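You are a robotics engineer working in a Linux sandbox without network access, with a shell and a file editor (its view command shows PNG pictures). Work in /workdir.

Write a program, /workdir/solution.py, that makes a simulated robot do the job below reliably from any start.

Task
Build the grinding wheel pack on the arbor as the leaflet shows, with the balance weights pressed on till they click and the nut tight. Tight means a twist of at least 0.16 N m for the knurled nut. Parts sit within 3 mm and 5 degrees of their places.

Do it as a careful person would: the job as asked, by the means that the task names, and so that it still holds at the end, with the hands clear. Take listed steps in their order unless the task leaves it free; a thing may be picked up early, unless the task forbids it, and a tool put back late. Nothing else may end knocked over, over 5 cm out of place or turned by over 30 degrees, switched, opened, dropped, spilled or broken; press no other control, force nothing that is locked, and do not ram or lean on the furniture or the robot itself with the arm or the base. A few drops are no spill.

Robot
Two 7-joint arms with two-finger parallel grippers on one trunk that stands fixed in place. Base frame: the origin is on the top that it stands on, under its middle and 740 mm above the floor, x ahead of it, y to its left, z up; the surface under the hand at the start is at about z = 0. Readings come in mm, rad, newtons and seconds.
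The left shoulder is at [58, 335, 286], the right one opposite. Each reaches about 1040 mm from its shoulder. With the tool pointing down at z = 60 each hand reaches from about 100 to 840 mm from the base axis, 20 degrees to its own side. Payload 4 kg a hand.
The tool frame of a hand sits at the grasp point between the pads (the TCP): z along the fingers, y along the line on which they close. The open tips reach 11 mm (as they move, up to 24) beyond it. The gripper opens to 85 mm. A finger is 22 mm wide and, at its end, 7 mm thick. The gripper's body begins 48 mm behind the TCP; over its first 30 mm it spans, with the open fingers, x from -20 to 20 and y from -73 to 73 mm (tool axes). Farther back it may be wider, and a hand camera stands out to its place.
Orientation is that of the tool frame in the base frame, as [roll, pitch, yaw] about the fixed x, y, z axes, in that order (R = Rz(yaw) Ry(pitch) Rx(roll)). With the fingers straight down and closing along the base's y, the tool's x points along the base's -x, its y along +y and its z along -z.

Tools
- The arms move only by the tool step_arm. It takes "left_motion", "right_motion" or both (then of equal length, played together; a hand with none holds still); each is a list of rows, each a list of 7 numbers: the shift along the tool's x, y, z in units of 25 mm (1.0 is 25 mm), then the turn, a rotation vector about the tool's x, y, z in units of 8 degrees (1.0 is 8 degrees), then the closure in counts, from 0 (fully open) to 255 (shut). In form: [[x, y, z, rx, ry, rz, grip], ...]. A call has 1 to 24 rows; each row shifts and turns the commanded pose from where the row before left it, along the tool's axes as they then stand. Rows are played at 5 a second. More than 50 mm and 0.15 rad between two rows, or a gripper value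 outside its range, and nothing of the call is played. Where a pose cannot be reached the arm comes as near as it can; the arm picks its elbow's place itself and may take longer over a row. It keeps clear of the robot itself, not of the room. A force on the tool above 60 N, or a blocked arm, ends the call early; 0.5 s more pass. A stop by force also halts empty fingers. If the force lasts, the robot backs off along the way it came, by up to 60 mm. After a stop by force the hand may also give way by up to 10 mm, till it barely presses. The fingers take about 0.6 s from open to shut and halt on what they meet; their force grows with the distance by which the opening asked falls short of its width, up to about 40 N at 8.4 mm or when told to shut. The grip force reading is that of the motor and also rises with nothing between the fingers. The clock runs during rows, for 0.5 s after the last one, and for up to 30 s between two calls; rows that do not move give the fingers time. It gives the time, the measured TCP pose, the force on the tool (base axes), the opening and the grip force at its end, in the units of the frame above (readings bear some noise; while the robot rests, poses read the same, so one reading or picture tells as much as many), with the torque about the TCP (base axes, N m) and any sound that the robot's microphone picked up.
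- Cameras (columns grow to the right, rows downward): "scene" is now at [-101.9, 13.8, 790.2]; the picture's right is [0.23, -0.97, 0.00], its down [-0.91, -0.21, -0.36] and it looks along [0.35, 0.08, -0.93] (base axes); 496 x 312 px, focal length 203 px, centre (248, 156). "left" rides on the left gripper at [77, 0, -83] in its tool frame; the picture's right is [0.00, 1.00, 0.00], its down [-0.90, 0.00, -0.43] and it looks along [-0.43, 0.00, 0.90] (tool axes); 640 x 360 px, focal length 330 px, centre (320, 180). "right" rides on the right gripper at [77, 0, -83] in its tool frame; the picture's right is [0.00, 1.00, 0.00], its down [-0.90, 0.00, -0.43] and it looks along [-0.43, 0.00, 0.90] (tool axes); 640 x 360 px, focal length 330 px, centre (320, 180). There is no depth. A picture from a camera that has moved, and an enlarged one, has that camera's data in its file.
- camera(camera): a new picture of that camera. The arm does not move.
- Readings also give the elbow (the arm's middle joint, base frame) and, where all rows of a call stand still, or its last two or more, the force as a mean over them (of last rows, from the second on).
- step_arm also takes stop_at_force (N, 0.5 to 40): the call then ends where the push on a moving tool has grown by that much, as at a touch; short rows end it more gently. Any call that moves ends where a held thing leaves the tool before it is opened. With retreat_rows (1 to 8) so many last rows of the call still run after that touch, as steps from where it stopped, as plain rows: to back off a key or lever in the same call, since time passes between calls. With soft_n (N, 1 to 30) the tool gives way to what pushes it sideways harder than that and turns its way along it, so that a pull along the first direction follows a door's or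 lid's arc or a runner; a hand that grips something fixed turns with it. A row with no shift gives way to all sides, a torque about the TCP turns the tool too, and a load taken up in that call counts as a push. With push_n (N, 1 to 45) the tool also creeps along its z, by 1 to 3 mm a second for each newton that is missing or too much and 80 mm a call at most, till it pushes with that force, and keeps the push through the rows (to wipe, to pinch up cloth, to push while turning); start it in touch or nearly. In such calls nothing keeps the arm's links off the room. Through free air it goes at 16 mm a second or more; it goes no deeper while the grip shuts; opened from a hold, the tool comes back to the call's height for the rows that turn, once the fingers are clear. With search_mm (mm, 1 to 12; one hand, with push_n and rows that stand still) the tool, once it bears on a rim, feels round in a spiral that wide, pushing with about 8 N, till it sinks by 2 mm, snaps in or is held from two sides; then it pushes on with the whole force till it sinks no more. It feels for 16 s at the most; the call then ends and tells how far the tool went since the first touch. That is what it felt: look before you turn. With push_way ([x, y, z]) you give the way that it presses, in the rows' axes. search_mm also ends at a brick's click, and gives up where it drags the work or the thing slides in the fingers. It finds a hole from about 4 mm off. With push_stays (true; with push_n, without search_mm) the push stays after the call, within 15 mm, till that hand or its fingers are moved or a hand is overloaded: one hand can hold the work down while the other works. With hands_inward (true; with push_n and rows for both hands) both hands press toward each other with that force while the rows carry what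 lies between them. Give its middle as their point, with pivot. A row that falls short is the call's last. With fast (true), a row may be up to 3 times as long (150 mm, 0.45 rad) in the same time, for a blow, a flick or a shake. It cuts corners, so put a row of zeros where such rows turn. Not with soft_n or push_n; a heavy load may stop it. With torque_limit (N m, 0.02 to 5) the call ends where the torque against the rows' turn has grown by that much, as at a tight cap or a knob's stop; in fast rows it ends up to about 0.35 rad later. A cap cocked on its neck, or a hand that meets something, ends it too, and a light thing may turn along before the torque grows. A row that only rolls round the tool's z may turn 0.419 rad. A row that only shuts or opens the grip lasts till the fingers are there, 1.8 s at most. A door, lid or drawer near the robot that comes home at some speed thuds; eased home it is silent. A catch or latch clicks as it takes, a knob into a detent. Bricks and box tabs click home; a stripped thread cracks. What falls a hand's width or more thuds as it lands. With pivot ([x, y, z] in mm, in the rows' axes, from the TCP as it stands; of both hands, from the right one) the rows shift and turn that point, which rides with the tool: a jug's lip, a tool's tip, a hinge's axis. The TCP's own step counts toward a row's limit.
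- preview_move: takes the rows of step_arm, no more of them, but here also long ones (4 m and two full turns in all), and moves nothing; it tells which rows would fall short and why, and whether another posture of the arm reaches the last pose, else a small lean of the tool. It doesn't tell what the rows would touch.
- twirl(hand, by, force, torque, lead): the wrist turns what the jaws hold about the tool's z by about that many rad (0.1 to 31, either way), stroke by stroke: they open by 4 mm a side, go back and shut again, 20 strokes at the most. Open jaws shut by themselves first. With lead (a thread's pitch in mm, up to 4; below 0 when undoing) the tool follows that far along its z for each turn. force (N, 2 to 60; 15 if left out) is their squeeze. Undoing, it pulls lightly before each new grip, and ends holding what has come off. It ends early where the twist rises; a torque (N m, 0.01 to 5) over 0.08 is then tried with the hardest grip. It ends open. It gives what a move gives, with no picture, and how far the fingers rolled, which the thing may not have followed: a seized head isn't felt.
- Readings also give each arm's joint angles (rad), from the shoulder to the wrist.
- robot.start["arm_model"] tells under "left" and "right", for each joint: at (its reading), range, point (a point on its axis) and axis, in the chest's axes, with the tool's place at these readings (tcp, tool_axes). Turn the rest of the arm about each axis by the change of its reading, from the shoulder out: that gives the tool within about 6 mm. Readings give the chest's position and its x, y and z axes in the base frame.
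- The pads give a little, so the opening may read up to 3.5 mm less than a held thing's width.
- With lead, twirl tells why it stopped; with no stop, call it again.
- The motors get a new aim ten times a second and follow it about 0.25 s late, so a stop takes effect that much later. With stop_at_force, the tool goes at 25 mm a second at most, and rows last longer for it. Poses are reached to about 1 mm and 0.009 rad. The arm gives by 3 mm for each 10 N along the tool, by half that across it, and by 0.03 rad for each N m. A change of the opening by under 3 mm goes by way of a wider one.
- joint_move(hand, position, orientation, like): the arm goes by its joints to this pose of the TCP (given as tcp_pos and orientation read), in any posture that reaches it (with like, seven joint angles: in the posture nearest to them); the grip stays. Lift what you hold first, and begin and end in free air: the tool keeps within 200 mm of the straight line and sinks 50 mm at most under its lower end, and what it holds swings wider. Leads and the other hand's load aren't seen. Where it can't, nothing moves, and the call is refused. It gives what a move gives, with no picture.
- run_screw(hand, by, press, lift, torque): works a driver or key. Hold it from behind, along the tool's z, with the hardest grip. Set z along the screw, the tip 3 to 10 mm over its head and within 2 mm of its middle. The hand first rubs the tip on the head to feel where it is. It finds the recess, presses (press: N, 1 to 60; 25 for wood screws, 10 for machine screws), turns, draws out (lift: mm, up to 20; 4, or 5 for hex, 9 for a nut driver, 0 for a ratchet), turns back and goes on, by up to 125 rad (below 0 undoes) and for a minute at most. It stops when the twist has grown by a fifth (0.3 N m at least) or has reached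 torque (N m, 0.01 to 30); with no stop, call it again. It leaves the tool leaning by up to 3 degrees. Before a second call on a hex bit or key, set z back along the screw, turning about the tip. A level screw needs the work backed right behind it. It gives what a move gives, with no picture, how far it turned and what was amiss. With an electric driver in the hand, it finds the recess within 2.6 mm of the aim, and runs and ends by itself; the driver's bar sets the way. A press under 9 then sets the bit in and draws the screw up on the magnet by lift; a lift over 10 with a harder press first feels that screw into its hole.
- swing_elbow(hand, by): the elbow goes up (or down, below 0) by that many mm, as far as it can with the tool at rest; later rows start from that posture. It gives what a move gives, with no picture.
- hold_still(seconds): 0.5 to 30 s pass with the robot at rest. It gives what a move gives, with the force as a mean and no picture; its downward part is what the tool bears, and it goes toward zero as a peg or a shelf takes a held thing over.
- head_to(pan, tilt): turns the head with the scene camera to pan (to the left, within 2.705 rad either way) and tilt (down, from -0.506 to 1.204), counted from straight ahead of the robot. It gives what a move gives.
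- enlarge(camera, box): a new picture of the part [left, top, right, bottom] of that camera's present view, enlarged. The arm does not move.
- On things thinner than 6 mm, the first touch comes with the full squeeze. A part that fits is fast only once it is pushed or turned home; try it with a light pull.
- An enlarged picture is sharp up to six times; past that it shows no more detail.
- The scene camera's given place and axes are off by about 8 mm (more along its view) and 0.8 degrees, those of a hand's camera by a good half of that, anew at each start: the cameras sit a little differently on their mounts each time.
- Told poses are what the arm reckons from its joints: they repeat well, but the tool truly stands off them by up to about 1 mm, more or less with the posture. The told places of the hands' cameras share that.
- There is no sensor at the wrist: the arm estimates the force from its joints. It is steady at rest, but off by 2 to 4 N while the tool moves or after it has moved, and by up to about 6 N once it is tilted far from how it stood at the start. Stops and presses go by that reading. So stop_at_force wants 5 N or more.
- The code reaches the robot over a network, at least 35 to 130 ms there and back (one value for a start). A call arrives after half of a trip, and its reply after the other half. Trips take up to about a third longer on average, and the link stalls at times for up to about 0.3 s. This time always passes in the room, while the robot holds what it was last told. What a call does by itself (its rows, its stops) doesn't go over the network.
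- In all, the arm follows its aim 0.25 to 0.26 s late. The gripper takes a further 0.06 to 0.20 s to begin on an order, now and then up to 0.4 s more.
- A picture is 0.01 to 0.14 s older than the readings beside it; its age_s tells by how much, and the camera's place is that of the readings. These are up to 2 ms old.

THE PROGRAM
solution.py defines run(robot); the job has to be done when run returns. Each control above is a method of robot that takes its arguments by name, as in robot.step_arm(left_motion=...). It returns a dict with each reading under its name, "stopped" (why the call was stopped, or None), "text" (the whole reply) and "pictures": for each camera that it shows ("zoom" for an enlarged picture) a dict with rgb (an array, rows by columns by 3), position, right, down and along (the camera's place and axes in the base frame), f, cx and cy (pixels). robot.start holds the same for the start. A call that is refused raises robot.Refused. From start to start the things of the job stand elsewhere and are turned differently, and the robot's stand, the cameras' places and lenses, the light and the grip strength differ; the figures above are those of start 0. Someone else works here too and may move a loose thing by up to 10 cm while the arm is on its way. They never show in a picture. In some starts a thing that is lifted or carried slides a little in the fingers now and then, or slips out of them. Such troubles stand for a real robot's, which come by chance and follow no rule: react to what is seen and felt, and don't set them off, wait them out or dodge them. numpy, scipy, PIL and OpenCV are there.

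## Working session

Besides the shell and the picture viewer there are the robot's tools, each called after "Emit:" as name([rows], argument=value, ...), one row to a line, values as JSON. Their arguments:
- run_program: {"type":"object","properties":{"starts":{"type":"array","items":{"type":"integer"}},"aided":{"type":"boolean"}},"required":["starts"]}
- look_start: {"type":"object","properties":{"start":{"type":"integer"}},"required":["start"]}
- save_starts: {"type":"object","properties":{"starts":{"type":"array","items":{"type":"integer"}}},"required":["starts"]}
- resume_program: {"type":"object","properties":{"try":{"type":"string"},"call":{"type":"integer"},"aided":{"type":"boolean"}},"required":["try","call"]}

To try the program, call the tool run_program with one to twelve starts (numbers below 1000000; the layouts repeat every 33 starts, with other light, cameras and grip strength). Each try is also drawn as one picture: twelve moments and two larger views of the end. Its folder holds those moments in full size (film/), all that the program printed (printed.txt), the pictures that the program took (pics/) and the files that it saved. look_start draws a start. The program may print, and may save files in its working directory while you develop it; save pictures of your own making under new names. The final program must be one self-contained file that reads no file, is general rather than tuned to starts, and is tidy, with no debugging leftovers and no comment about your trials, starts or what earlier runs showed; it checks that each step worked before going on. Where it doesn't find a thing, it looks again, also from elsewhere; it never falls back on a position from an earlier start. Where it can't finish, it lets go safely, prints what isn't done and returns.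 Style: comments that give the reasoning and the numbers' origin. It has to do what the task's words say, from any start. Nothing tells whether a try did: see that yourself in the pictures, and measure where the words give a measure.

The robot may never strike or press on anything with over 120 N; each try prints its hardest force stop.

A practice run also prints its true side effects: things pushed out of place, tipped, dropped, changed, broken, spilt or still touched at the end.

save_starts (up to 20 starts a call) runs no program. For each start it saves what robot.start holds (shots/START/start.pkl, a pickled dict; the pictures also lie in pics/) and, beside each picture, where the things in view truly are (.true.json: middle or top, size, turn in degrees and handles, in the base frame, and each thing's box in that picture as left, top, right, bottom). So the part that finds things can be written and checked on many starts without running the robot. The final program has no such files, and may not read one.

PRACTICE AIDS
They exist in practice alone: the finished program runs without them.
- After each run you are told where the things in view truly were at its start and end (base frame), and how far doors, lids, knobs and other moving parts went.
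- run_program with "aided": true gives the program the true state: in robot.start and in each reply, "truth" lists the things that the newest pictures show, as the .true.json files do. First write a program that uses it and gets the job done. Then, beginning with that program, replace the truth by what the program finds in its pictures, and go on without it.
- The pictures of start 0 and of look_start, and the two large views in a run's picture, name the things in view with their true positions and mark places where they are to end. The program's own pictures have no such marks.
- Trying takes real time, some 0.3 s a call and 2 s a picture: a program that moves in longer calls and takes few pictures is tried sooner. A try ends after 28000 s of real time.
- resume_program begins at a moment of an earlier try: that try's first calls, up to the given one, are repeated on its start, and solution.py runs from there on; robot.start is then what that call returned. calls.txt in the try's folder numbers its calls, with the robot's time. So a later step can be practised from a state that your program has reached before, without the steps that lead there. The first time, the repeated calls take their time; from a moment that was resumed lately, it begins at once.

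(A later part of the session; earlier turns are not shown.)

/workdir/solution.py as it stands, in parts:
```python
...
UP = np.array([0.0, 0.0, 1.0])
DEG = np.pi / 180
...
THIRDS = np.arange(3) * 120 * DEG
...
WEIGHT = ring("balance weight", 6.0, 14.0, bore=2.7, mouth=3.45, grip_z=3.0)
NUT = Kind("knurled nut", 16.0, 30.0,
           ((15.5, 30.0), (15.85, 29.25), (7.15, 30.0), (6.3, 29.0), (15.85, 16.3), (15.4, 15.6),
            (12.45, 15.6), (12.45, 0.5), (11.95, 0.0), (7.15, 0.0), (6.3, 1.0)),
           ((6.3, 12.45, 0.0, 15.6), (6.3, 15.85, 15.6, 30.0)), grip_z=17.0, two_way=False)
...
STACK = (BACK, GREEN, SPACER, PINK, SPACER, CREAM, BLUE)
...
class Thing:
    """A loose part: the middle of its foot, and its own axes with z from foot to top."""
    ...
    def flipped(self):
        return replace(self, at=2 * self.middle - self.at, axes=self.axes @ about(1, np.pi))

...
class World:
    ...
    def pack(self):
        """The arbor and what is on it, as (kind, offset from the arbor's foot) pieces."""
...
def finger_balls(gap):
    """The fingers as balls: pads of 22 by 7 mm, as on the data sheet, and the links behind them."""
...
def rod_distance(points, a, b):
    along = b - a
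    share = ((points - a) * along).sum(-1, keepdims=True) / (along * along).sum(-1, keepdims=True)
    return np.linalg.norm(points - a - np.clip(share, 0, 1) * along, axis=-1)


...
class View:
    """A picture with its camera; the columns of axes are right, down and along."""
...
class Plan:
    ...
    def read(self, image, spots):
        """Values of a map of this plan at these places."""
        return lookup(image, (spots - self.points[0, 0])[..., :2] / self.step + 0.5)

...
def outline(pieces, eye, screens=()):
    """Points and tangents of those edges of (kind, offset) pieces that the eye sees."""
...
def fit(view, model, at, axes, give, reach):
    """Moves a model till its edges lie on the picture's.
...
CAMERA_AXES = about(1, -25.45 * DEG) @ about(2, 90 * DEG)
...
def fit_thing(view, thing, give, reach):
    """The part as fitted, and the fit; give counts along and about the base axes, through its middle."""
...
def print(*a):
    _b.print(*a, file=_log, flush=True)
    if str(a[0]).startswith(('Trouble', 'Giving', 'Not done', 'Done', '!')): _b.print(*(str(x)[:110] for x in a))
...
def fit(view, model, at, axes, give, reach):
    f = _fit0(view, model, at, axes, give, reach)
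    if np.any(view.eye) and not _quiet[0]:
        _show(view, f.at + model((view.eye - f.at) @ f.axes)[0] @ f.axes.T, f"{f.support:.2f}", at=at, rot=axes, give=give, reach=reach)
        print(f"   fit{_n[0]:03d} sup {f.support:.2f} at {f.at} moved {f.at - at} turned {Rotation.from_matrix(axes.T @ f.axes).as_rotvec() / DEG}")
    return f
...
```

Emit:
run_program(starts=[120,123,124,125,126,127,128,129,130,131,139,140])

```text
start 120: the program ran to its end; ended at 693 s after 397 calls; force stops 0; side effects: none; picture: runs/037_start120/film.png
truly, at the start (base frame, mm): back flange middle [475.0, 169.0, 5.0], turned 35.0 degrees; abrasive wheel middle [329.0, 35.0, 7.0], turned 101.0 degrees; spacer ring middle [750.0, -108.0, 5.0], turned 121.0 degrees; abrasive wheel middle [713.0, 82.0, 7.0], turned 135.0 degrees; spacer ring middle [615.0, 116.0, 5.0], turned 89.0 degrees; abrasive wheel middle [711.0, 197.0, 7.0], turned 9.0 degrees; balance flange middle [344.0, -69.0, 9.0], turned -5.0 degrees; balance weight middle [477.0, -51.0, 7.0], turned -11.0 degrees; balance weight middle [423.0, 90.0, 7.0], turned -135.0 degrees; knurled nut middle [873.0, 137.0, 15.0], turned 45.0 degrees; leaflet middle [494.0, -283.0, 133.0], turned 171.0 degrees
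truly, at the end (base frame, mm): back flange middle [520.0, 20.0, 47.0], turned 20.0 degrees; abrasive wheel middle [520.0, 20.0, 58.0], turned -4.0 degrees; abrasive wheel middle [520.0, 20.0, 80.0], turned 117.0 degrees; abrasive wheel middle [520.0, 20.0, 102.0], turned 9.0 degrees; balance flange middle [520.0, 20.0, 117.0], turned -59.0 degrees; balance weight middle [520.0, 43.0, 125.0], turned -25.0 degrees; balance weight middle [501.0, 8.0, 125.0], turned 114.0 degrees; balance weight middle [540.0, 9.0, 125.0], turned 165.0 degrees; knurled nut middle [520.0, 20.0, 134.0], turned 38.0 degrees
Trouble: the cream wheel slipped out of the fingers.
Trouble: the balance weight slipped out of the fingers.
Done: the pack is built and its nut is tight.

start 123: the program ran to its end; ended at 532 s after 297 calls; force stops 0; side effects: none; picture: runs/037_start123/film.png
truly, at the start (base frame, mm): back flange middle [508.0, 71.0, 5.0], turned 103.0 degrees; abrasive wheel middle [607.0, 93.0, 7.0], turned -171.0 degrees; spacer ring middle [409.0, -127.0, 5.0], turned 31.0 degrees; abrasive wheel middle [322.0, -111.0, 7.0], turned 1.0 degrees; spacer ring middle [885.0, -78.0, 5.0], turned -57.0 degrees; abrasive wheel middle [375.0, -7.0, 7.0], turned -6.0 degrees; balance flange middle [578.0, -206.0, 9.0], turned 52.0 degrees; balance weight middle [666.0, -158.0, 7.0], turned 82.0 degrees; balance weight middle [863.0, 32.0, 7.0], turned 9.0 degrees; balance weight middle [718.0, 76.0, 7.0], turned 137.0 degrees; knurled nut middle [471.0, -39.0, 15.0], turned 32.0 degrees; leaflet middle [486.0, 280.0, 133.0], turned -8.0 degrees
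truly, at the end (base frame, mm): back flange middle [580.0, -20.0, 47.0], turned 163.0 degrees; abrasive wheel middle [580.0, -20.0, 58.0], turned -142.0 degrees; spacer ring middle [580.0, -20.0, 91.0], turned -29.0 degrees; abrasive wheel middle [580.0, -20.0, 80.0], turned -103.0 degrees; abrasive wheel middle [580.0, -20.0, 102.0], turned 39.0 degrees; balance flange middle [580.0, -20.0, 117.0], turned 120.0 degrees; balance weight middle [560.0, -8.0, 125.0], turned 37.0 degrees; balance weight middle [580.0, -43.0, 125.0], turned 83.0 degrees; balance weight middle [600.0, -9.0, 125.0], turned 92.0 degrees; knurled nut middle [580.0, -20.0, 134.0], turned 12.0 degrees
Done: the pack is built and its nut is tight.

start 124: the program ran to its end; ended at 611 s after 334 calls; force stops 0; side effects: none; picture: runs/037_start124/film.png
truly, at the start (base frame, mm): back flange middle [399.0, 82.0, 5.0], turned -140.0 degrees; abrasive wheel middle [328.0, -345.0, 7.0], turned 53.0 degrees; spacer ring middle [54.0, 84.0, 5.0], turned -126.0 degrees; abrasive wheel middle [346.0, -125.0, 7.0], turned 20.0 degrees; spacer ring middle [284.0, -466.0, 5.0], turned -16.0 degrees; abrasive wheel middle [119.0, -184.0, 7.0], turned 146.0 degrees; balance flange middle [258.0, -552.0, 9.0], turned 57.0 degrees; knurled nut middle [61.0, -105.0, 15.0], turned -40.0 degrees; leaflet middle [518.0, -213.0, 133.0], turned -88.0 degrees
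truly, at the end (base frame, mm): back flange middle [230.0, -180.0, 47.0], turned -155.0 degrees; abrasive wheel middle [230.0, -180.0, 58.0], turned 38.0 degrees; abrasive wheel middle [230.0, -180.0, 80.0], turned -10.0 degrees; abrasive wheel middle [230.0, -180.0, 102.0], turned -170.0 degrees; balance flange middle [230.0, -180.0, 117.0], turned 30.0 degrees; balance weight middle [207.0, -180.0, 125.0], turned 21.0 degrees; balance weight middle [241.0, -160.0, 125.0], turned 106.0 degrees; balance weight middle [242.0, -200.0, 125.0], turned -175.0 degrees; knurled nut middle [230.0, -180.0, 134.0], turned 41.0 degrees
Done: the pack is built and its nut is tight.

start 125: the program ran to its end; ended at 691 s after 402 calls; force stops 0; side effects: none; picture: runs/037_start125/film.png
truly, at the start (base frame, mm): back flange middle [644.0, -77.0, 5.0], turned -173.0 degrees; abrasive wheel middle [341.0, 78.0, 7.0], turned 51.0 degrees; spacer ring middle [484.0, -122.0, 5.0], turned -85.0 degrees; abrasive wheel middle [130.0, -181.0, 7.0], turned -48.0 degrees; spacer ring middle [568.0, -124.0, 5.0], turned -119.0 degrees; abrasive wheel middle [257.0, -95.0, 7.0], turned -75.0 degrees; balance flange middle [641.0, 101.0, 9.0], turned 58.0 degrees; balance weight middle [527.0, 67.0, 7.0], turned -4.0 degrees; balance weight middle [353.0, -12.0, 7.0], turned 145.0 degrees; balance weight middle [725.0, -48.0, 7.0], turned -164.0 degrees; knurled nut middle [411.0, -140.0, 15.0], turned -123.0 degrees; leaflet middle [503.0, 275.0, 133.0], turned -4.0 degrees
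truly, at the end (base frame, mm): back flange middle [480.0, -20.0, 47.0], turned -143.0 degrees; abrasive wheel middle [480.0, -20.0, 58.0], turned 22.0 degrees; abrasive wheel middle [480.0, -20.0, 80.0], turned 146.0 degrees; abrasive wheel middle [480.0, -20.0, 102.0], turned -132.0 degrees; balance flange middle [480.0, -20.0, 117.0], turned 3.0 degrees; balance weight middle [481.0, -42.0, 125.0], turned -156.0 degrees; balance weight middle [459.0, -9.0, 125.0], turned 72.0 degrees; balance weight middle [499.0, -7.0, 125.0], turned -161.0 degrees; knurled nut middle [480.0, -20.0, 134.0], turned -72.0 degrees
Trouble: the balance weight slipped out of the fingers.
Trouble: the balance weight did not click.
Trouble: the balance weight is not between the fingers.
Trouble: the pack does not look as it should.
Done: the pack is built and its nut is tight.

start 126: the program ran to its end; ended at 536 s after 287 calls; force stops 0; side effects: none; picture: runs/037_start126/film.png
truly, at the start (base frame, mm): back flange middle [735.0, -84.0, 5.0], turned -68.0 degrees; abrasive wheel middle [460.0, -161.0, 7.0], turned -180.0 degrees; spacer ring middle [376.0, -64.0, 5.0], turned 49.0 degrees; abrasive wheel middle [413.0, 103.0, 7.0], turned -70.0 degrees; spacer ring middle [660.0, 126.0, 5.0], turned -169.0 degrees; abrasive wheel middle [199.0, 5.0, 7.0], turned -34.0 degrees; balance flange middle [693.0, -205.0, 9.0], turned 166.0 degrees; balance weight middle [618.0, -17.0, 7.0], turned 155.0 degrees; knurled nut middle [273.0, 86.0, 15.0], turned -123.0 degrees; leaflet middle [435.0, 290.0, 133.0], turned -1.0 degrees
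truly, at the end (base frame, mm): abrasive wheel middle [480.0, -20.0, 58.0], turned -179.0 degrees; abrasive wheel middle [480.0, -20.0, 80.0], turned -130.0 degrees; abrasive wheel middle [480.0, -20.0, 102.0], turned 100.0 degrees; balance flange middle [480.0, -20.0, 117.0], turned 120.0 degrees; balance weight middle [500.0, -9.0, 125.0], turned -100.0 degrees; balance weight middle [480.0, -43.0, 125.0], turned 166.0 degrees; balance weight middle [461.0, -9.0, 125.0], turned -132.0 degrees; knurled nut middle [480.0, -20.0, 134.0], turned -148.0 degrees
Done: the pack is built and its nut is tight.

start 127: the program ran to its end; ended at 559 s after 313 calls; force stops 0; side effects: none; picture: runs/037_start127/film.png
truly, at the start (base frame, mm): back flange middle [513.0, -252.0, 5.0], turned -151.0 degrees; abrasive wheel middle [464.0, 32.0, 7.0], turned -3.0 degrees; spacer ring middle [327.0, -173.0, 5.0], turned 18.0 degrees; abrasive wheel middle [224.0, -12.0, 7.0], turned 155.0 degrees; spacer ring middle [929.0, -26.0, 5.0], turned 31.0 degrees; abrasive wheel middle [539.0, -123.0, 7.0], turned -114.0 degrees; balance flange middle [659.0, -110.0, 9.0], turned 22.0 degrees; balance weight middle [637.0, 104.0, 7.0], turned -99.0 degrees; balance weight middle [675.0, 101.0, 7.0], turned 84.0 degrees; balance weight middle [734.0, -32.0, 7.0], turned 148.0 degrees; knurled nut middle [444.0, -65.0, 15.0], turned 46.0 degrees; leaflet middle [464.0, 263.0, 133.0], turned -5.0 degrees
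truly, at the end (base frame, mm): abrasive wheel middle [580.0, -20.0, 58.0], turned 27.0 degrees; abrasive wheel middle [580.0, -20.0, 80.0], turned -130.0 degrees; abrasive wheel middle [580.0, -20.0, 102.0], turned -159.0 degrees; balance flange middle [580.0, -20.0, 117.0], turned 1.0 degrees; balance weight middle [580.0, -43.0, 125.0], turned -39.0 degrees; balance weight middle [560.0, -9.0, 125.0], turned 55.0 degrees; balance weight middle [600.0, -8.0, 125.0], turned 103.0 degrees; knurled nut middle [580.0, -20.0, 134.0], turned 9.0 degrees
Trouble: the pink wheel is not between the fingers.
Done: the pack is built and its nut is tight.

start 128: the program ran to its end; ended at 567 s after 304 calls; force stops 0; side effects: none; picture: runs/037_start128/film.png
truly, at the start (base frame, mm): back flange middle [396.0, -233.0, 5.0], turned 123.0 degrees; abrasive wheel middle [734.0, -44.0, 7.0], turned -138.0 degrees; spacer ring middle [330.0, 108.0, 5.0], turned -7.0 degrees; abrasive wheel middle [422.0, 97.0, 7.0], turned -65.0 degrees; spacer ring middle [715.0, -224.0, 5.0], turned 71.0 degrees; abrasive wheel middle [279.0, -31.0, 7.0], turned 74.0 degrees; balance flange middle [773.0, 184.0, 9.0], turned -51.0 degrees; balance weight middle [555.0, -193.0, 7.0], turned -137.0 degrees; balance weight middle [646.0, 39.0, 7.0], turned 90.0 degrees; balance weight middle [551.0, 74.0, 7.0], turned 46.0 degrees; knurled nut middle [437.0, -108.0, 15.0], turned 6.0 degrees; leaflet middle [447.0, 276.0, 133.0], turned 2.0 degrees
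truly, at the end (base frame, mm): abrasive wheel middle [480.0, -20.0, 58.0], turned 147.0 degrees; abrasive wheel middle [480.0, -20.0, 80.0], turned -111.0 degrees; abrasive wheel middle [480.0, -20.0, 102.0], turned 135.0 degrees; balance flange middle [480.0, -20.0, 117.0], turned -119.0 degrees; balance weight middle [460.0, -9.0, 125.0], turned -123.0 degrees; balance weight middle [499.0, -8.0, 125.0], turned 134.0 degrees; balance weight middle [480.0, -43.0, 125.0], turned -14.0 degrees; knurled nut middle [480.0, -20.0, 134.0], turned -3.0 degrees
Trouble: the back flange slipped out of the fingers.
Done: the pack is built and its nut is tight.

start 129: the program ran to its end; ended at 670 s after 405 calls; force stops 0; side effects: none; picture: runs/037_start129/film.png
truly, at the start (base frame, mm): back flange middle [486.0, 66.0, 5.0], turned 50.0 degrees; abrasive wheel middle [743.0, 38.0, 7.0], turned -76.0 degrees; spacer ring middle [397.0, -69.0, 5.0], turned 47.0 degrees; abrasive wheel middle [312.0, 114.0, 7.0], turned -19.0 degrees; spacer ring middle [520.0, -195.0, 5.0], turned 36.0 degrees; abrasive wheel middle [171.0, -12.0, 7.0], turned 108.0 degrees; balance flange middle [739.0, -196.0, 9.0], turned 46.0 degrees; balance weight middle [603.0, 78.0, 7.0], turned 124.0 degrees; balance weight middle [655.0, -128.0, 7.0], turned 72.0 degrees; balance weight middle [662.0, -8.0, 7.0], turned 164.0 degrees; knurled nut middle [434.0, -161.0, 15.0], turned -123.0 degrees; leaflet middle [605.0, 218.0, 133.0], turned -2.0 degrees
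truly, at the end (base frame, mm): back flange middle [580.0, -19.0, 47.0], turned 50.0 degrees; abrasive wheel middle [580.0, -20.0, 58.0], turned -61.0 degrees; spacer ring middle [580.0, -20.0, 91.0], turned 109.0 degrees; abrasive wheel middle [580.0, -20.0, 80.0], turned -18.0 degrees; spacer ring middle [580.0, -20.0, 69.0], turned -10.0 degrees; abrasive wheel middle [580.0, -20.0, 102.0], turned 4.0 degrees; balance flange middle [580.0, -20.0, 117.0], turned 120.0 degrees; balance weight middle [580.0, -42.0, 125.0], turned -175.0 degrees; balance weight middle [560.0, -8.0, 125.0], turned -37.0 degrees; balance weight middle [600.0, -8.0, 125.0], turned 90.0 degrees; knurled nut middle [580.0, -20.0, 134.0], turned 117.0 degrees
Trouble: the spacer ring slipped out of the fingers.
Trouble: the pink wheel is not between the fingers.
Trouble: the knurled nut slipped out of the fingers.
Done: the pack is built and its nut is tight.

start 130: the program ran to its end; ended at 533 s after 303 calls; force stops 0; side effects: none; picture: runs/037_start130/film.png
truly, at the start (base frame, mm): back flange middle [250.0, 94.0, 5.0], turned -116.0 degrees; abrasive wheel middle [652.0, 81.0, 7.0], turned 5.0 degrees; spacer ring middle [418.0, 57.0, 5.0], turned 31.0 degrees; abrasive wheel middle [273.0, -37.0, 7.0], turned -18.0 degrees; spacer ring middle [627.0, -1.0, 5.0], turned 23.0 degrees; abrasive wheel middle [105.0, 56.0, 7.0], turned -108.0 degrees; balance flange middle [641.0, -216.0, 9.0], turned 97.0 degrees; balance weight middle [749.0, -98.0, 7.0], turned 36.0 degrees; balance weight middle [459.0, 119.0, 7.0], turned -62.0 degrees; balance weight middle [565.0, -108.0, 7.0], turned -146.0 degrees; knurled nut middle [451.0, -154.0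, 15.0], turned 159.0 degrees; leaflet middle [446.0, 297.0, 133.0], turned 10.0 degrees
truly, at the end (base frame, mm): back flange middle [480.0, -20.0, 47.0], turned -175.0 degrees; abrasive wheel middle [480.0, -20.0, 58.0], turned -25.0 degrees; spacer ring middle [480.0, -20.0, 91.0], turned 1.0 degrees; abrasive wheel middle [480.0, -20.0, 80.0], turned -94.0 degrees; spacer ring middle [480.0, -20.0, 69.0], turned 8.0 degrees; abrasive wheel middle [480.0, -20.0, 102.0], turned 57.0 degrees; balance flange middle [480.0, -20.0, 117.0], turned 119.0 degrees; balance weight middle [500.0, -9.0, 125.0], turned 50.0 degrees; balance weight middle [460.0, -8.0, 125.0], turned -139.0 degrees; balance weight middle [479.0, -43.0, 125.0], turned -101.0 degrees; knurled nut middle [480.0, -20.0, 134.0], turned 166.0 degrees
Done: the pack is built and its nut is tight.

start 131: the program ran to its end; ended at 529 s after 279 calls; force stops 0; side effects: none; picture: runs/037_start131/film.png
truly, at the start (base frame, mm): back flange middle [351.0, -83.0, 5.0], turned -46.0 degrees; abrasive wheel middle [348.0, -364.0, 7.0], turned 178.0 degrees; spacer ring middle [405.0, -204.0, 5.0], turned 56.0 degrees; abrasive wheel middle [376.0, -2.0, 7.0], turned -95.0 degrees; spacer ring middle [247.0, -334.0, 5.0], turned 123.0 degrees; abrasive wheel middle [94.0, -81.0, 7.0], turned -173.0 degrees; balance flange middle [296.0, -460.0, 9.0], turned -90.0 degrees; balance weight middle [326.0, -552.0, 7.0], turned -117.0 degrees; knurled nut middle [352.0, 149.0, 15.0], turned 17.0 degrees; leaflet middle [567.0, -146.0, 133.0], turned -88.0 degrees
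truly, at the end (base frame, mm): abrasive wheel middle [280.0, -230.0, 58.0], turned -153.0 degrees; abrasive wheel middle [280.0, -230.0, 80.0], turned 175.0 degrees; abrasive wheel middle [280.0, -230.0, 102.0], turned -38.0 degrees; balance flange middle [280.0, -230.0, 117.0], turned -89.0 degrees; balance weight middle [292.0, -250.0, 125.0], turned -101.0 degrees; balance weight middle [257.0, -230.0, 125.0], turned -112.0 degrees; balance weight middle [291.0, -210.0, 125.0], turned -81.0 degrees; knurled nut middle [280.0, -230.0, 134.0], turned -23.0 degrees
Done: the pack is built and its nut is tight.

start 139: the program ran to its end; ended at 538 s after 288 calls; force stops 0; side effects: none; picture: runs/037_start139/film.png
truly, at the start (base frame, mm): back flange middle [265.0, -23.0, 5.0], turned -89.0 degrees; abrasive wheel middle [844.0, -36.0, 7.0], turned 91.0 degrees; spacer ring middle [596.0, -136.0, 5.0], turned 93.0 degrees; abrasive wheel middle [243.0, 150.0, 7.0], turned -66.0 degrees; spacer ring middle [767.0, 123.0, 5.0], turned 147.0 degrees; abrasive wheel middle [434.0, 105.0, 7.0], turned -65.0 degrees; balance flange middle [566.0, 125.0, 9.0], turned 28.0 degrees; balance weight middle [773.0, -5.0, 7.0], turned -93.0 degrees; balance weight middle [770.0, -222.0, 7.0], turned 37.0 degrees; balance weight middle [477.0, -50.0, 7.0], turned 120.0 degrees; knurled nut middle [409.0, -35.0, 15.0], turned 80.0 degrees; leaflet middle [541.0, 290.0, 133.0], turned 2.0 degrees
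truly, at the end (base frame, mm): back flange middle [580.0, -20.0, 47.0], turned -179.0 degrees; abrasive wheel middle [580.0, -19.0, 58.0], turned 60.0 degrees; spacer ring middle [580.0, -19.0, 91.0], turned 78.0 degrees; abrasive wheel middle [580.0, -20.0, 80.0], turned -127.0 degrees; abrasive wheel middle [580.0, -20.0, 102.0], turned -79.0 degrees; balance flange middle [580.0, -20.0, 117.0], turned 1.0 degrees; balance weight middle [560.0, -9.0, 125.0], turned -153.0 degrees; balance weight middle [600.0, -8.0, 125.0], turned 67.0 degrees; balance weight middle [581.0, -42.0, 125.0], turned -135.0 degrees; knurled nut middle [580.0, -20.0, 134.0], turned 59.0 degrees
Done: the pack is built and its nut is tight.

start 140: the program ran to its end; ended at 545 s after 302 calls; force stops 0; side effects: none; picture: runs/037_start140/film.png
truly, at the start (base frame, mm): back flange middle [288.0, -62.0, 5.0], turned 119.0 degrees; abrasive wheel middle [435.0, -114.0, 7.0], turned -115.0 degrees; spacer ring middle [273.0, 90.0, 5.0], turned 156.0 degrees; abrasive wheel middle [161.0, 19.0, 7.0], turned -82.0 degrees; spacer ring middle [705.0, -50.0, 5.0], turned -180.0 degrees; abrasive wheel middle [236.0, -203.0, 7.0], turned 23.0 degrees; balance flange middle [546.0, -187.0, 9.0], turned -13.0 degrees; balance weight middle [568.0, -79.0, 7.0], turned -113.0 degrees; balance weight middle [490.0, 90.0, 7.0], turned -35.0 degrees; balance weight middle [369.0, -17.0, 7.0], turned 125.0 degrees; knurled nut middle [304.0, 22.0, 15.0], turned 85.0 degrees; leaflet middle [532.0, 255.0, 133.0], turned -4.0 degrees
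truly, at the end (base frame, mm): abrasive wheel middle [480.0, -20.0, 58.0], turned -145.0 degrees; abrasive wheel middle [480.0, -20.0, 80.0], turned -172.0 degrees; abrasive wheel middle [480.0, -20.0, 102.0], turned 54.0 degrees; balance flange middle [480.0, -20.0, 117.0], turned 2.0 degrees; balance weight middle [481.0, -43.0, 125.0], turned -82.0 degrees; balance weight middle [499.0, -8.0, 125.0], turned -3.0 degrees; balance weight middle [460.0, -9.0, 125.0], turned 112.0 degrees; knurled nut middle [480.0, -20.0, 134.0], turned 75.0 degrees
Trouble: the back flange is not between the fingers.
Done: the pack is built and its nut is tight.
```

```bash
cd /workdir && awk '/Trouble: the balance weight did not click/{p=1} p' runs/037_start125/log.txt | grep -v "joint_move" | sed -E 's/ F\[[^]]*\] T[-0-9.]+//' | cut -c1-175 | head -100
```

```text
Trouble: the balance weight did not click.
  #290 363.2 step_arm r  [482.2, -50.2, 197.1] gap 14.1/0.1  
   plan right balance weight* mid [481.53 -43.86 125.  ] floor 118.0 lean 180 head 0 spin 0 tilt 145 cost 4.2 phi 75 rest 90 gap 12.0 14.0 
  #293 374.5 step_arm r  [494.0, -90.0, 218.4] gap 26.0/0.1  
   pose095 sup 0.72 n 42 balance weight* mid [481.41 -40.48 125.  ] floor 118.0 lean 180 head 0 spin -0 from [481.53 -43.86 125.  ] reach 18
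   pose096 sup 0.65 n 42 balance weight* mid [481.43 -40.48 125.  ] floor 118.0 lean 180 head 0 spin -0 from [481.41 -40.48 125.  ] reach 4
   plan right balance weight* mid [481.43 -40.48 125.  ] floor 118.0 lean 180 head 0 spin -0 tilt 145 cost -1.2 phi 75 rest 90 gap 12.0 14.0 ready
  #297 376.7 step_arm r  [484.4, -53.5, 172.1] gap 26.0/0.0  
  #298 378.4 step_arm r {'stop_at_force': 8} [485.6, -53.9, 144.7] gap 26.0/0.1  
   fit097 sup 0.27 at [481.31 -38.14 125.2 ] moved [-0.12  2.34  0.2 ] turned [ 0.07 -1.24 -0.  ]
  #300 379.6 step_arm r  [485.3, -54.0, 184.8] gap 26.0/0.1  
Trouble: the balance weight is not between the fingers.
  #301 380.6 step_arm r  [485.3, -54.0, 184.9] gap 40.1/0.0  
  #302 381.5 step_arm r  [485.2, -54.2, 198.1] gap 40.1/0.1  
   plan right balance weight* mid [481.43 -40.48 125.  ] floor 118.0 lean 180 head 0 spin -0 tilt 145 cost -1.2 phi 75 rest 90 gap 12.0 14.0 ready
  #304 383.6 step_arm r  [493.3, -86.6, 218.6] gap 26.0/0.1  
   pose098 sup 0.69 n 42 balance weight* mid [481.44 -40.46 125.  ] floor 118.0 lean 180 head 0 spin -0 from [481.43 -40.48 125.  ] reach 18
   pose099 sup 0.64 n 43 balance weight* mid [481.45 -40.44 125.  ] floor 118.0 lean 180 head 0 spin -0 from [481.44 -40.46 125.  ] reach 4
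   plan right balance weight* mid [481.45 -40.44 125.  ] floor 118.0 lean 180 head 0 spin -0 tilt 145 cost -1.2 phi 75 rest 90 gap 12.0 14.0 ready
  #308 386.5 step_arm r  [485.4, -53.3, 172.6] gap 26.0/0.0  
  #309 388.2 step_arm r {'stop_at_force': 8} [484.6, -54.2, 144.6] gap 26.0/0.0  
   fit100 sup 0.37 at [481.16 -37.85 125.16] moved [-0.3   2.59  0.16] turned [-0.19  0.04 -0.  ]
  #311 389.1 step_arm r {'stop_at_force': 8} [485.3, -50.5, 144.9] gap 26.0/0.0  
   fit101 sup 0.65 at [482.28 -40.03 125.8 ] moved [ 1.12 -2.18  0.64] turned [-0.24 -0.2   0.  ]
  #313 389.9 step_arm r {'stop_at_force': 8} [485.5, -53.7, 146.3] gap 26.0/0.0  
   fit102 sup 0.68 at [482.17 -40.26 126.22] moved [-0.11 -0.23  0.42] turned [-0.18 -0.2   0.  ]
  #315 391.2 step_arm r  [485.8, -53.6, 146.0] gap 12.0/30.9  
  #316 392.3 step_arm r  [485.9, -52.6, 193.4] gap 12.0/30.4  
   fit103 sup 0.56 at [ 518.28 -182.45   66.54] moved [-0.42 -0.48  1.56] turned [ 0.07 -0.02 -0.  ]
   fit104 sup 0.59 at [ 518.19 -182.54   66.99] moved [-0.09 -0.09  0.45] turned [ 0.03 -0.06  0.  ]
   fit105 sup 0.57 at [ 518.17 -182.57   67.18] moved [-0.02 -0.04  0.2 ] turned [ 0.18 -0.05  0.  ]
  #323 403.9 step_arm r  [537.6, -151.2, 45.6] gap 12.0/30.4  
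  #324 406.9 step_arm r {'stop_at_force': 7} [538.6, -152.1, 24.1] gap 12.0/30.7 {'stopped': 'row 12 (right hand): force'} 
  #325 408.0 step_arm r  [537.4, -152.1, 23.9] gap 25.6/0.1  
  #326 409.4 step_arm r  [536.9, -151.4, 89.7] gap 25.6/0.1  
   plan left balance weight* mid [ 548.4  -135.23    6.  ] floor 0.0 lean 90 head 60 spin -75 tilt 55 cost 5.2 phi 0 rest 0.0 gap 12.0 14.0 
  #330 425.2 step_arm l  [571.6, -94.7, 101.0] gap 26.8/0.0  
   pose106 sup 0.95 n 45 balance weight* mid [ 543.73 -141.89    6.1 ] floor 0.0 lean 91 head 60 spin -75 from [ 548.4  -135.23    6.  ] reach 18
   pose107 sup 0.93 n 45 balance weight* mid [ 543.72 -141.92    6.09] floor 0.0 lean 91 head 60 spin -75 from [ 543.73 -141.89    6.1 ] reach 4
   plan left balance weight* mid [ 543.72 -141.92    6.09] floor 0.0 lean 91 head 60 spin -75 tilt 55 cost -1.1 phi 0 rest 0.0 gap 12.0 14.0 ready
  #334 427.0 step_arm l  [550.0, -130.8, 52.7] gap 26.8/0.0  
  #335 428.6 step_arm l {'stop_at_force': 8} [549.8, -130.4, 26.3] gap 26.8/0.0  
   fit108 sup 0.95 at [ 544.12 -141.57    6.2 ] moved [0.4  0.34 0.11] turned [ 0.19 -0.11 -0.14]
  #337 429.9 step_arm l  [549.9, -130.3, 26.3] gap 12.0/26.6  
  #338 431.2 step_arm l  [550.0, -131.0, 96.5] gap 12.0/26.0  
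   fit109 sup 0.93 at [571.75 -91.41  59.65] moved [0.49 0.12 0.15] turned [-0.51 -0.7  -0.  ]
  #342 443.8 step_arm l  [557.1, -115.3, 44.4] gap 12.0/26.5  
  #343 446.8 step_arm l {'stop_at_force': 7} [557.7, -116.0, 23.4] gap 12.0/26.8 {'stopped': 'row 12 (left hand): force'} 
  #344 447.7 step_arm l  [557.7, -115.9, 23.3] gap 26.0/0.1  
  #345 449.1 step_arm l  [557.5, -116.4, 89.7] gap 26.0/0.1  
   plan left balance weight* mid [ 547.83 -133.36    7.  ] floor 0.0 lean 0 head 0 spin 165 tilt 45 cost 4.9 phi 240 rest None gap 12.0 14.0 ready
  #347 451.1 step_arm l  [573.3, -89.0, 95.4] gap 26.0/0.2  
   pose110 sup 0.99 n 45 balance weight* mid [ 549.63 -133.68    7.  ] floor 0.0 lean 0 head 0 spin 165 from [ 547.83 -133.36    7.  ] reach 18
   pose111 sup 0.99 n 45 balance weight* mid [ 549.65 -133.66    7.  ] floor 0.0 lean 0 head 0 spin 165 from [ 549.63 -133.68    7.  ] reach 4
   plan left balance weight* mid [ 549.65 -133.66    7.  ] floor 0.0 lean 0 head 0 spin 165 tilt 35 cost 2.9 phi 240 rest None gap 12.0 14.0 ready
  #351 452.8 step_arm l  [553.2, -128.1, 56.2] gap 26.0/0.1  
  #352 454.4 step_arm l {'stop_at_force': 8} [552.1, -129.2, 28.9] gap 26.0/0.0  
   fit112 sup 0.88 at [ 549.48 -133.8     6.84] moved [-0.17 -0.14 -0.16] turned [-0.01 -0.01  0.  ]
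  #354 455.5 step_arm l  [552.1, -129.2, 28.8] gap 12.0/31.3  
  #355 456.9 step_arm l  [551.5, -128.6, 98.7] gap 12.0/31.6  
   fit113 sup 0.88 at [ 548.93 -133.12   69.15] moved [ 0.02  0.03 -0.74] turned [ 0.2 -0.  -0. ]
   fit114 sup 0.87 at [481.71 -11.65 146.09] moved [ 0.02  0.35 -0.61] turned [ 0.11  1.38 -0.  ]
   fit115 sup 0.29 at [480.42 -19.19  -0.87] moved [-1.62  1.93 -0.87] turned [ 0.06 -0.01  0.62]
Trouble: the pack does not look as it should.
  #360 461.4 step_arm l  [482.3, -6.7, 196.7] gap 12.0/30.9  
   fit116 sup 0.87 at [481.76 -12.59 145.  ] moved [-0.01 -0.21 -0.76] turned [-0.04 -0.96 -0.  ]
   fit117 sup 0.39 at [480.1  -19.07  -0.16] moved [-1.94  2.06 -0.16] turned [ 0.07 -0.01  0.62]
  #364 463.8 step_arm l  [480.8, -36.7, 169.2] gap 12.0/31.0  
   fit118 sup 0.90 at [480.73 -42.19 139.73] moved [ 0.01 -0.09 -0.71] turned [ 0.03 -0.5   0.  ]
  #366 468.9 step_arm l {'stop_at_force': 7} [481.2, -36.5, 146.6] gap 12.0/31.0 {'stopped': 'row 22 (left hand): force', 'heard': 'snap'} 
  #367 469.9 step_arm l  [481.1, -36.5, 146.4] gap 26.0/0.1  
  #368 471.0 step_arm l  [479.8, -36.4, 186.7] gap 26.0/0.0  
Next: put on the knurled nut.
   plan left knurled nut mid [ 411.23 -140.28   15.  ] floor 0.0 lean 0 head 0 spin 0 tilt 0 cost 7.9 phi 285 rest None gap 32.0 14.0 
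  #370 476.9 step_arm l  [411.3, -140.2, 125.0] gap 46.0/0.0  
   pose119 sup 0.90 n 122 knurled nut mid [ 410.95 -139.1    15.  ] floor 0.0 lean 0 head 0 spin 0 from [ 411.23 -140.28   15.  ] reach 34
   pose120 sup 0.74 n 122 knurled nut mid [ 410.9  -139.14   15.  ] floor 0.0 lean 0 head 0 spin 0 from [ 410.95 -139.1    15.  ] reach 4
   plan left knurled nut mid [ 410.9  -139.14   15.  ] floor 0.0 lean 0 head 0 spin 0 tilt 0 cost 2.5 phi 285 rest None gap 32.0 14.0 ready
  #374 479.6 step_arm l  [411.0, -138.9, 82.6] gap 46.0/0.2  
  #375 481.9 step_arm l {'stop_at_force': 8} [411.0, -139.2, 40.6] gap 46.0/0.0  
   fit121 sup 0.72 at [ 410.45 -139.31   14.9 ] moved [-0.44 -0.16 -0.1 ] turned [-0.15 -0.07  0.  ]
  #377 483.1 step_arm l  [410.8, -139.2, 40.7] gap 31.9/29.1  
  #378 484.5 step_arm l  [410.8, -139.3, 110.1] gap 31.9/29.5  
   fit122 sup 0.79 at [ 410.85 -139.34   69.16] moved [ 0.37  0.11 -0.28] turned [ 0.21 -0.65  0.  ]
   fit123 sup 0.87 at [443.6    2.02 145.6 ] moved [-0.18  0.06 -0.27] turned [-0.03 -0.05 -0.  ]
   fit124 sup 0.68 at [478.88 -18.76  -0.19] moved [-1.22  0.3  -0.19] turned [0.15 0.19 1.51]
  #384 489.8 step_arm l  [479.7, -19.0, 180.8] gap 31.9/29.9  
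   fit125 sup 0.87 at [479.52 -19.08 139.88] moved [-0.06  0.05 -0.19] turned [ 0.07 -0.04  0.  ]
  #386 492.6 step_arm l {'stop_at_force': 6} [479.4, -19.6, 170.2] gap 31.9/29.5 {'stopped': 'row 10 (left hand): force'} 
Next: tighten the knurled nut.
   fit126 sup 0.85 at [479.3  -19.54 129.01] moved [ 0.42 -0.78 -0.45] turned [-0.13 -0.69 -0.  ]
  #388 556.9 twirl l {'by': 31.0, 'torque': 0.12, 'lead': 1.75} [480.0, -20.0, 165.8] gap 48.1/0.1 {'fingers rolled': '16.057', 'strokes': '6'} 
   fit127 sup 0.84 at [480.4  -20.56 124.36] moved [ 1.52 -1.79 -4.66] turned [0.44 0.66 0.  ]
  #390 617.0 twirl l {'by': 29.11374425323139, 'torque': 0.12, 'lead': 1.75} [479.8, -19.9, 162.6] gap 48.1/0.2 {'fingers rolled': '12.566', 'strokes': '5'} 
   fit128 sup 0.79 at [480.48 -20.51 121.18] moved [ 1.6  -1.75 -3.18] turned [0.32 0.64 0.  ]
  #392 670.3 twirl l {'by': 17.711674280729234, 'torque': 0.12, 'lead': 1.75} [480.0, -20.3, 160.9] gap 48.1/0.0 {'stopped': 'the twist at the wrist rose to the torque asked f
   fit129 sup 0.82 at [480.54 -19.51 118.89] moved [ 1.66 -0.75 -2.29] turned [-0.58  0.35  0.  ]
  #394 682.4 twirl l {'by': 0.6, 'torque': 0.24} [479.9, -20.3, 160.8] gap 48.1/0.1 {'stopped': 'the twist at the wrist rose to the torque asked for', 'fingers rolled': '0.017
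  #395 683.7 step_arm l  [479.9, -20.4, 160.8] gap 46.0/0.1  
  #396 685.0 step_arm l  [479.8, -20.2, 220.8] gap 46.0/0.0  
```

```bash
cd /workdir && cat dev/mont.py; d=runs/037_start125; python3 dev/mont.py m 2 1.0 $d/fit095.jpg $d/fit097.jpg $d/fit115.jpg $d/fit117.jpg
```

```text
import sys
from PIL import Image
out,cols,scale=sys.argv[1],int(sys.argv[2]),float(sys.argv[3]); fs=sys.argv[4:]
ims=[Image.open(f).convert('RGB') for f in fs]
w=int(max(i.width for i in ims)*scale); h=int(max(i.height for i in ims)*scale)
im=Image.new('RGB',(w*cols,h*((len(ims)+cols-1)//cols)))
for n,i in enumerate(ims): im.paste(i.resize((int(i.width*scale),int(i.height*scale)),Image.LANCZOS),((n%cols)*w,(n//cols)*h))
im.save('/workdir/pics/'+out+'.png')
```

View /workdir/pics/m.png

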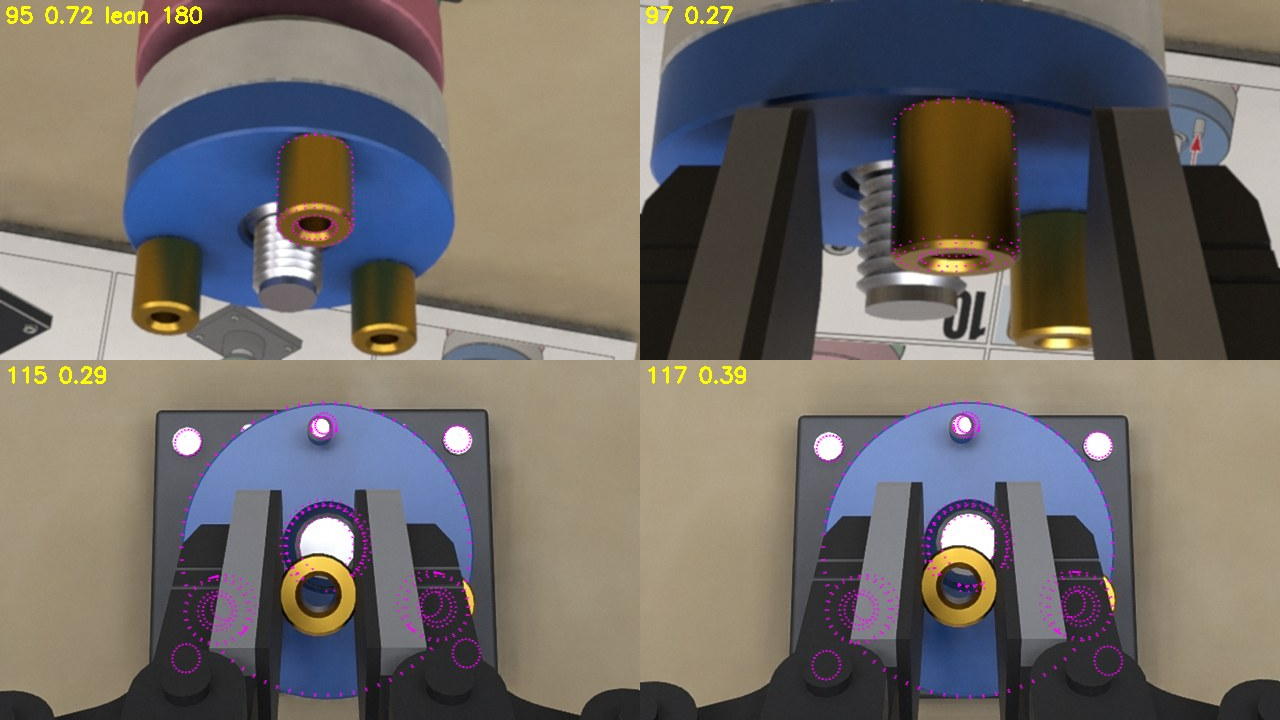

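```bash
cd /workdir && cat > dev/t42.py <<'E'
import sys, re, pickle, glob, os
import numpy as np
src = open('solution.py').read().split('# ---- development only')[0]
exec(src)
np.set_printoptions(precision=2, suppress=True)
def load(d, n):
    p = pickle.load(open(f'{d}/fit{n:03d}.pkl','rb'))
    return View(p['rgb'].astype(np.float32), p['eye'], p['axes'], p['f'], p['centre']), p
d='runs/037_start125'
for n in (97,100,101,102):
    v,p = load(d,n)
    th = Thing(WEIGHT, p['at']-7*UP).flipped()
    for reach in (6,3,1.5):
        t,f = fit_thing(v, th, p['give'], reach)
        t2,f2 = fit_thing(v, t, p['give'], 1.0)
        print(n, reach, '%.2f'%f.support, t.middle, '-> %.2f'%f2.support, t2.middle)
    for gz in (1.0,):
        g = list(p['give']); g[2]=gz
        t,f = fit_thing(v, th, g, 6); print('   give z', gz, '%.2f'%f.support, t.middle)
        t2,f2 = fit_thing(v, t, g, 1.0); print('      -> %.2f'%f2.support, t2.middle)
rows=[]
for d in sorted(sum((glob.glob(a) for a in sys.argv[1:]), [])):
    lines = open(d+'/log.txt').read().split('\n')
    front = float(re.search(r'front (\S+)', [l for l in lines if l.startswith('   world')][0]).group(1))*DEG
    k=-1; tcp=gap=None; last=None
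    kinds=list(STACK)+[WEIGHT]*3+[NUT]*2
    for l in lines:
        if l.startswith(('Next: put','Next: press','Next: tight')): k+=1
        m = re.match(r'  #\d+ \S+ \S+ [lr] .*?\[(\S+), (\S+), (\S+)\] F.* gap ([0-9.]+)/', l)
        if m: tcp=np.array([float(x) for x in m.groups()[:3]]); gap=float(m.group(4))
        m = re.match(r'   fit(\d+) sup (\S+) at \[\s*(.*?)\s*\]', l)
        if not m or k<0 or k>10: continue
        at = np.array([float(x) for x in m.group(3).split()]); n=int(m.group(1))
        if at[2]>100: last=at
        if abs(at[2])>3: continue
        v,p = load(d,n)
        if p['give'][5]!=0.03 or p['reach']>8 or p['give'][0]>4: continue
        best=None
        for j in range(3 if 7<k<10 else 1):
            w = World(arbor=p['at'], front=front, built=list(STACK[:k]), pin_angle=front+THIRDS[j], weights=max(0,k-7))
            screens=[(kinds[k], last-p['at'])]
            f = fit(v, lambda eye: outline(w.pack(), eye, screens), p['at'], np.eye(3), p['give'], p['reach'])
            if best is None or abs(f.support-float(m.group(2)))<abs(best[0].support-float(m.group(2))): best=(f,w)
        f,w=best
        axes = v.axes @ CAMERA_AXES.T
        balls = finger_balls(gap); mid = tcp + balls[:,:3]@axes.T
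        def model(eye):
            pts,tan = outline(w.pack(), eye, screens)
            seen = (rod_distance(mid[:,None], v.eye, p['at']+pts) > balls[:,3:]).all(0)
            return pts[seen], tan[seen]
        g = fit(v, model, p['at'], np.eye(3), p['give'], p['reach'])
        z=120*UP
        rows.append((f.support, g.support, np.linalg.norm((g.at+g.axes@z-f.at-f.axes@z)[:2]), g.length/f.length, k, d[-8:], n))
rows.sort()
for r in rows[:14]: print('%.2f -> %.2f  shift %.2f  kept %.2f'%r[:4], r[4:])
a=np.array([r[:4] for r in rows]); print(len(a), 'min masked', np.sort(a[:,1])[:8], 'max shift', np.sort(a[:,2])[-5:], 'min kept', np.sort(a[:,3])[:3])
E
python3 dev/t42.py 'runs/037*' 'runs/036*'
```

```text
97 6 0.27 [481.31 -38.14 125.2 ] -> 0.48 [481.63 -39.28 125.71]
97 3 0.27 [481.31 -38.14 125.2 ] -> 0.48 [481.63 -39.28 125.71]
97 1.5 0.27 [481.31 -38.14 125.2 ] -> 0.48 [481.63 -39.28 125.71]
   give z 1.0 0.77 [482.08 -41.19 126.39]
      -> 0.73 [482.22 -41.91 126.58]
100 6 0.37 [481.16 -37.85 125.16] -> 0.41 [481.22 -38.29 125.22]
100 3 0.37 [481.16 -37.85 125.16] -> 0.41 [481.22 -38.29 125.22]
100 1.5 0.37 [481.16 -37.85 125.16] -> 0.41 [481.22 -38.29 125.22]
   give z 1.0 0.79 [481.89 -41.24 126.4 ]
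      -> 0.65 [482.05 -42.04 126.6 ]
101 6 0.65 [482.28 -40.03 125.8 ] -> 0.82 [482.52 -40.95 126.1 ]
101 3 0.65 [482.28 -40.03 125.8 ] -> 0.82 [482.52 -40.95 126.1 ]
101 1.5 0.65 [482.28 -40.03 125.8 ] -> 0.82 [482.52 -40.95 126.1 ]
   give z 1.0 0.80 [482.61 -41.29 126.21]
      -> 0.67 [482.71 -41.73 126.32]
102 6 0.67 [482.18 -40.27 126.24] -> 0.77 [482.34 -40.92 126.46]
102 3 0.67 [482.18 -40.27 126.24] -> 0.77 [482.34 -40.92 126.46]
102 1.5 0.67 [482.18 -40.27 126.24] -> 0.77 [482.34 -40.92 126.46]
   give z 1.0 0.74 [482.45 -41.39 126.6 ]
      -> 0.71 [482.57 -41.95 126.75]
0.29 -> 0.66  shift 0.40  kept 0.46 (9, 'start125', 115)
0.39 -> 0.67  shift 0.12  kept 0.46 (9, 'start125', 117)
0.42 -> 0.62  shift 0.03  kept 0.59 (9, 'start128', 84)
0.47 -> 0.85  shift 0.05  kept 0.39 (9, 'start131', 81)
0.47 -> 0.85  shift 0.05  kept 0.47 (9, 'start110', 90)
0.47 -> 0.75  shift 0.14  kept 0.47 (9, 'start112', 117)
0.49 -> 0.75  shift 0.19  kept 0.43 (9, 'start122', 81)
0.50 -> 0.50  shift 0.00  kept 1.00 (6, 'start112', 68)
0.50 -> 0.76  shift 0.18  kept 0.56 (8, 'start124', 84)
0.50 -> 0.76  shift 0.05  kept 0.52 (8, 'start113', 97)
0.51 -> 0.89  shift 0.05  kept 0.47 (9, 'start140', 92)
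0.51 -> 0.51  shift 0.00  kept 1.00 (6, 'start123', 64)
0.51 -> 0.79  shift 0.07  kept 0.56 (7, 'start120', 75)
0.52 -> 0.75  shift 0.03  kept 0.59 (7, 'start113', 71)
244 min masked [0.5  0.51 0.6  0.62 0.63 0.63 0.64 0.64] max shift [0.14 0.18 0.19 0.22 0.4 ] min kept [0.39 0.43 0.46]
```

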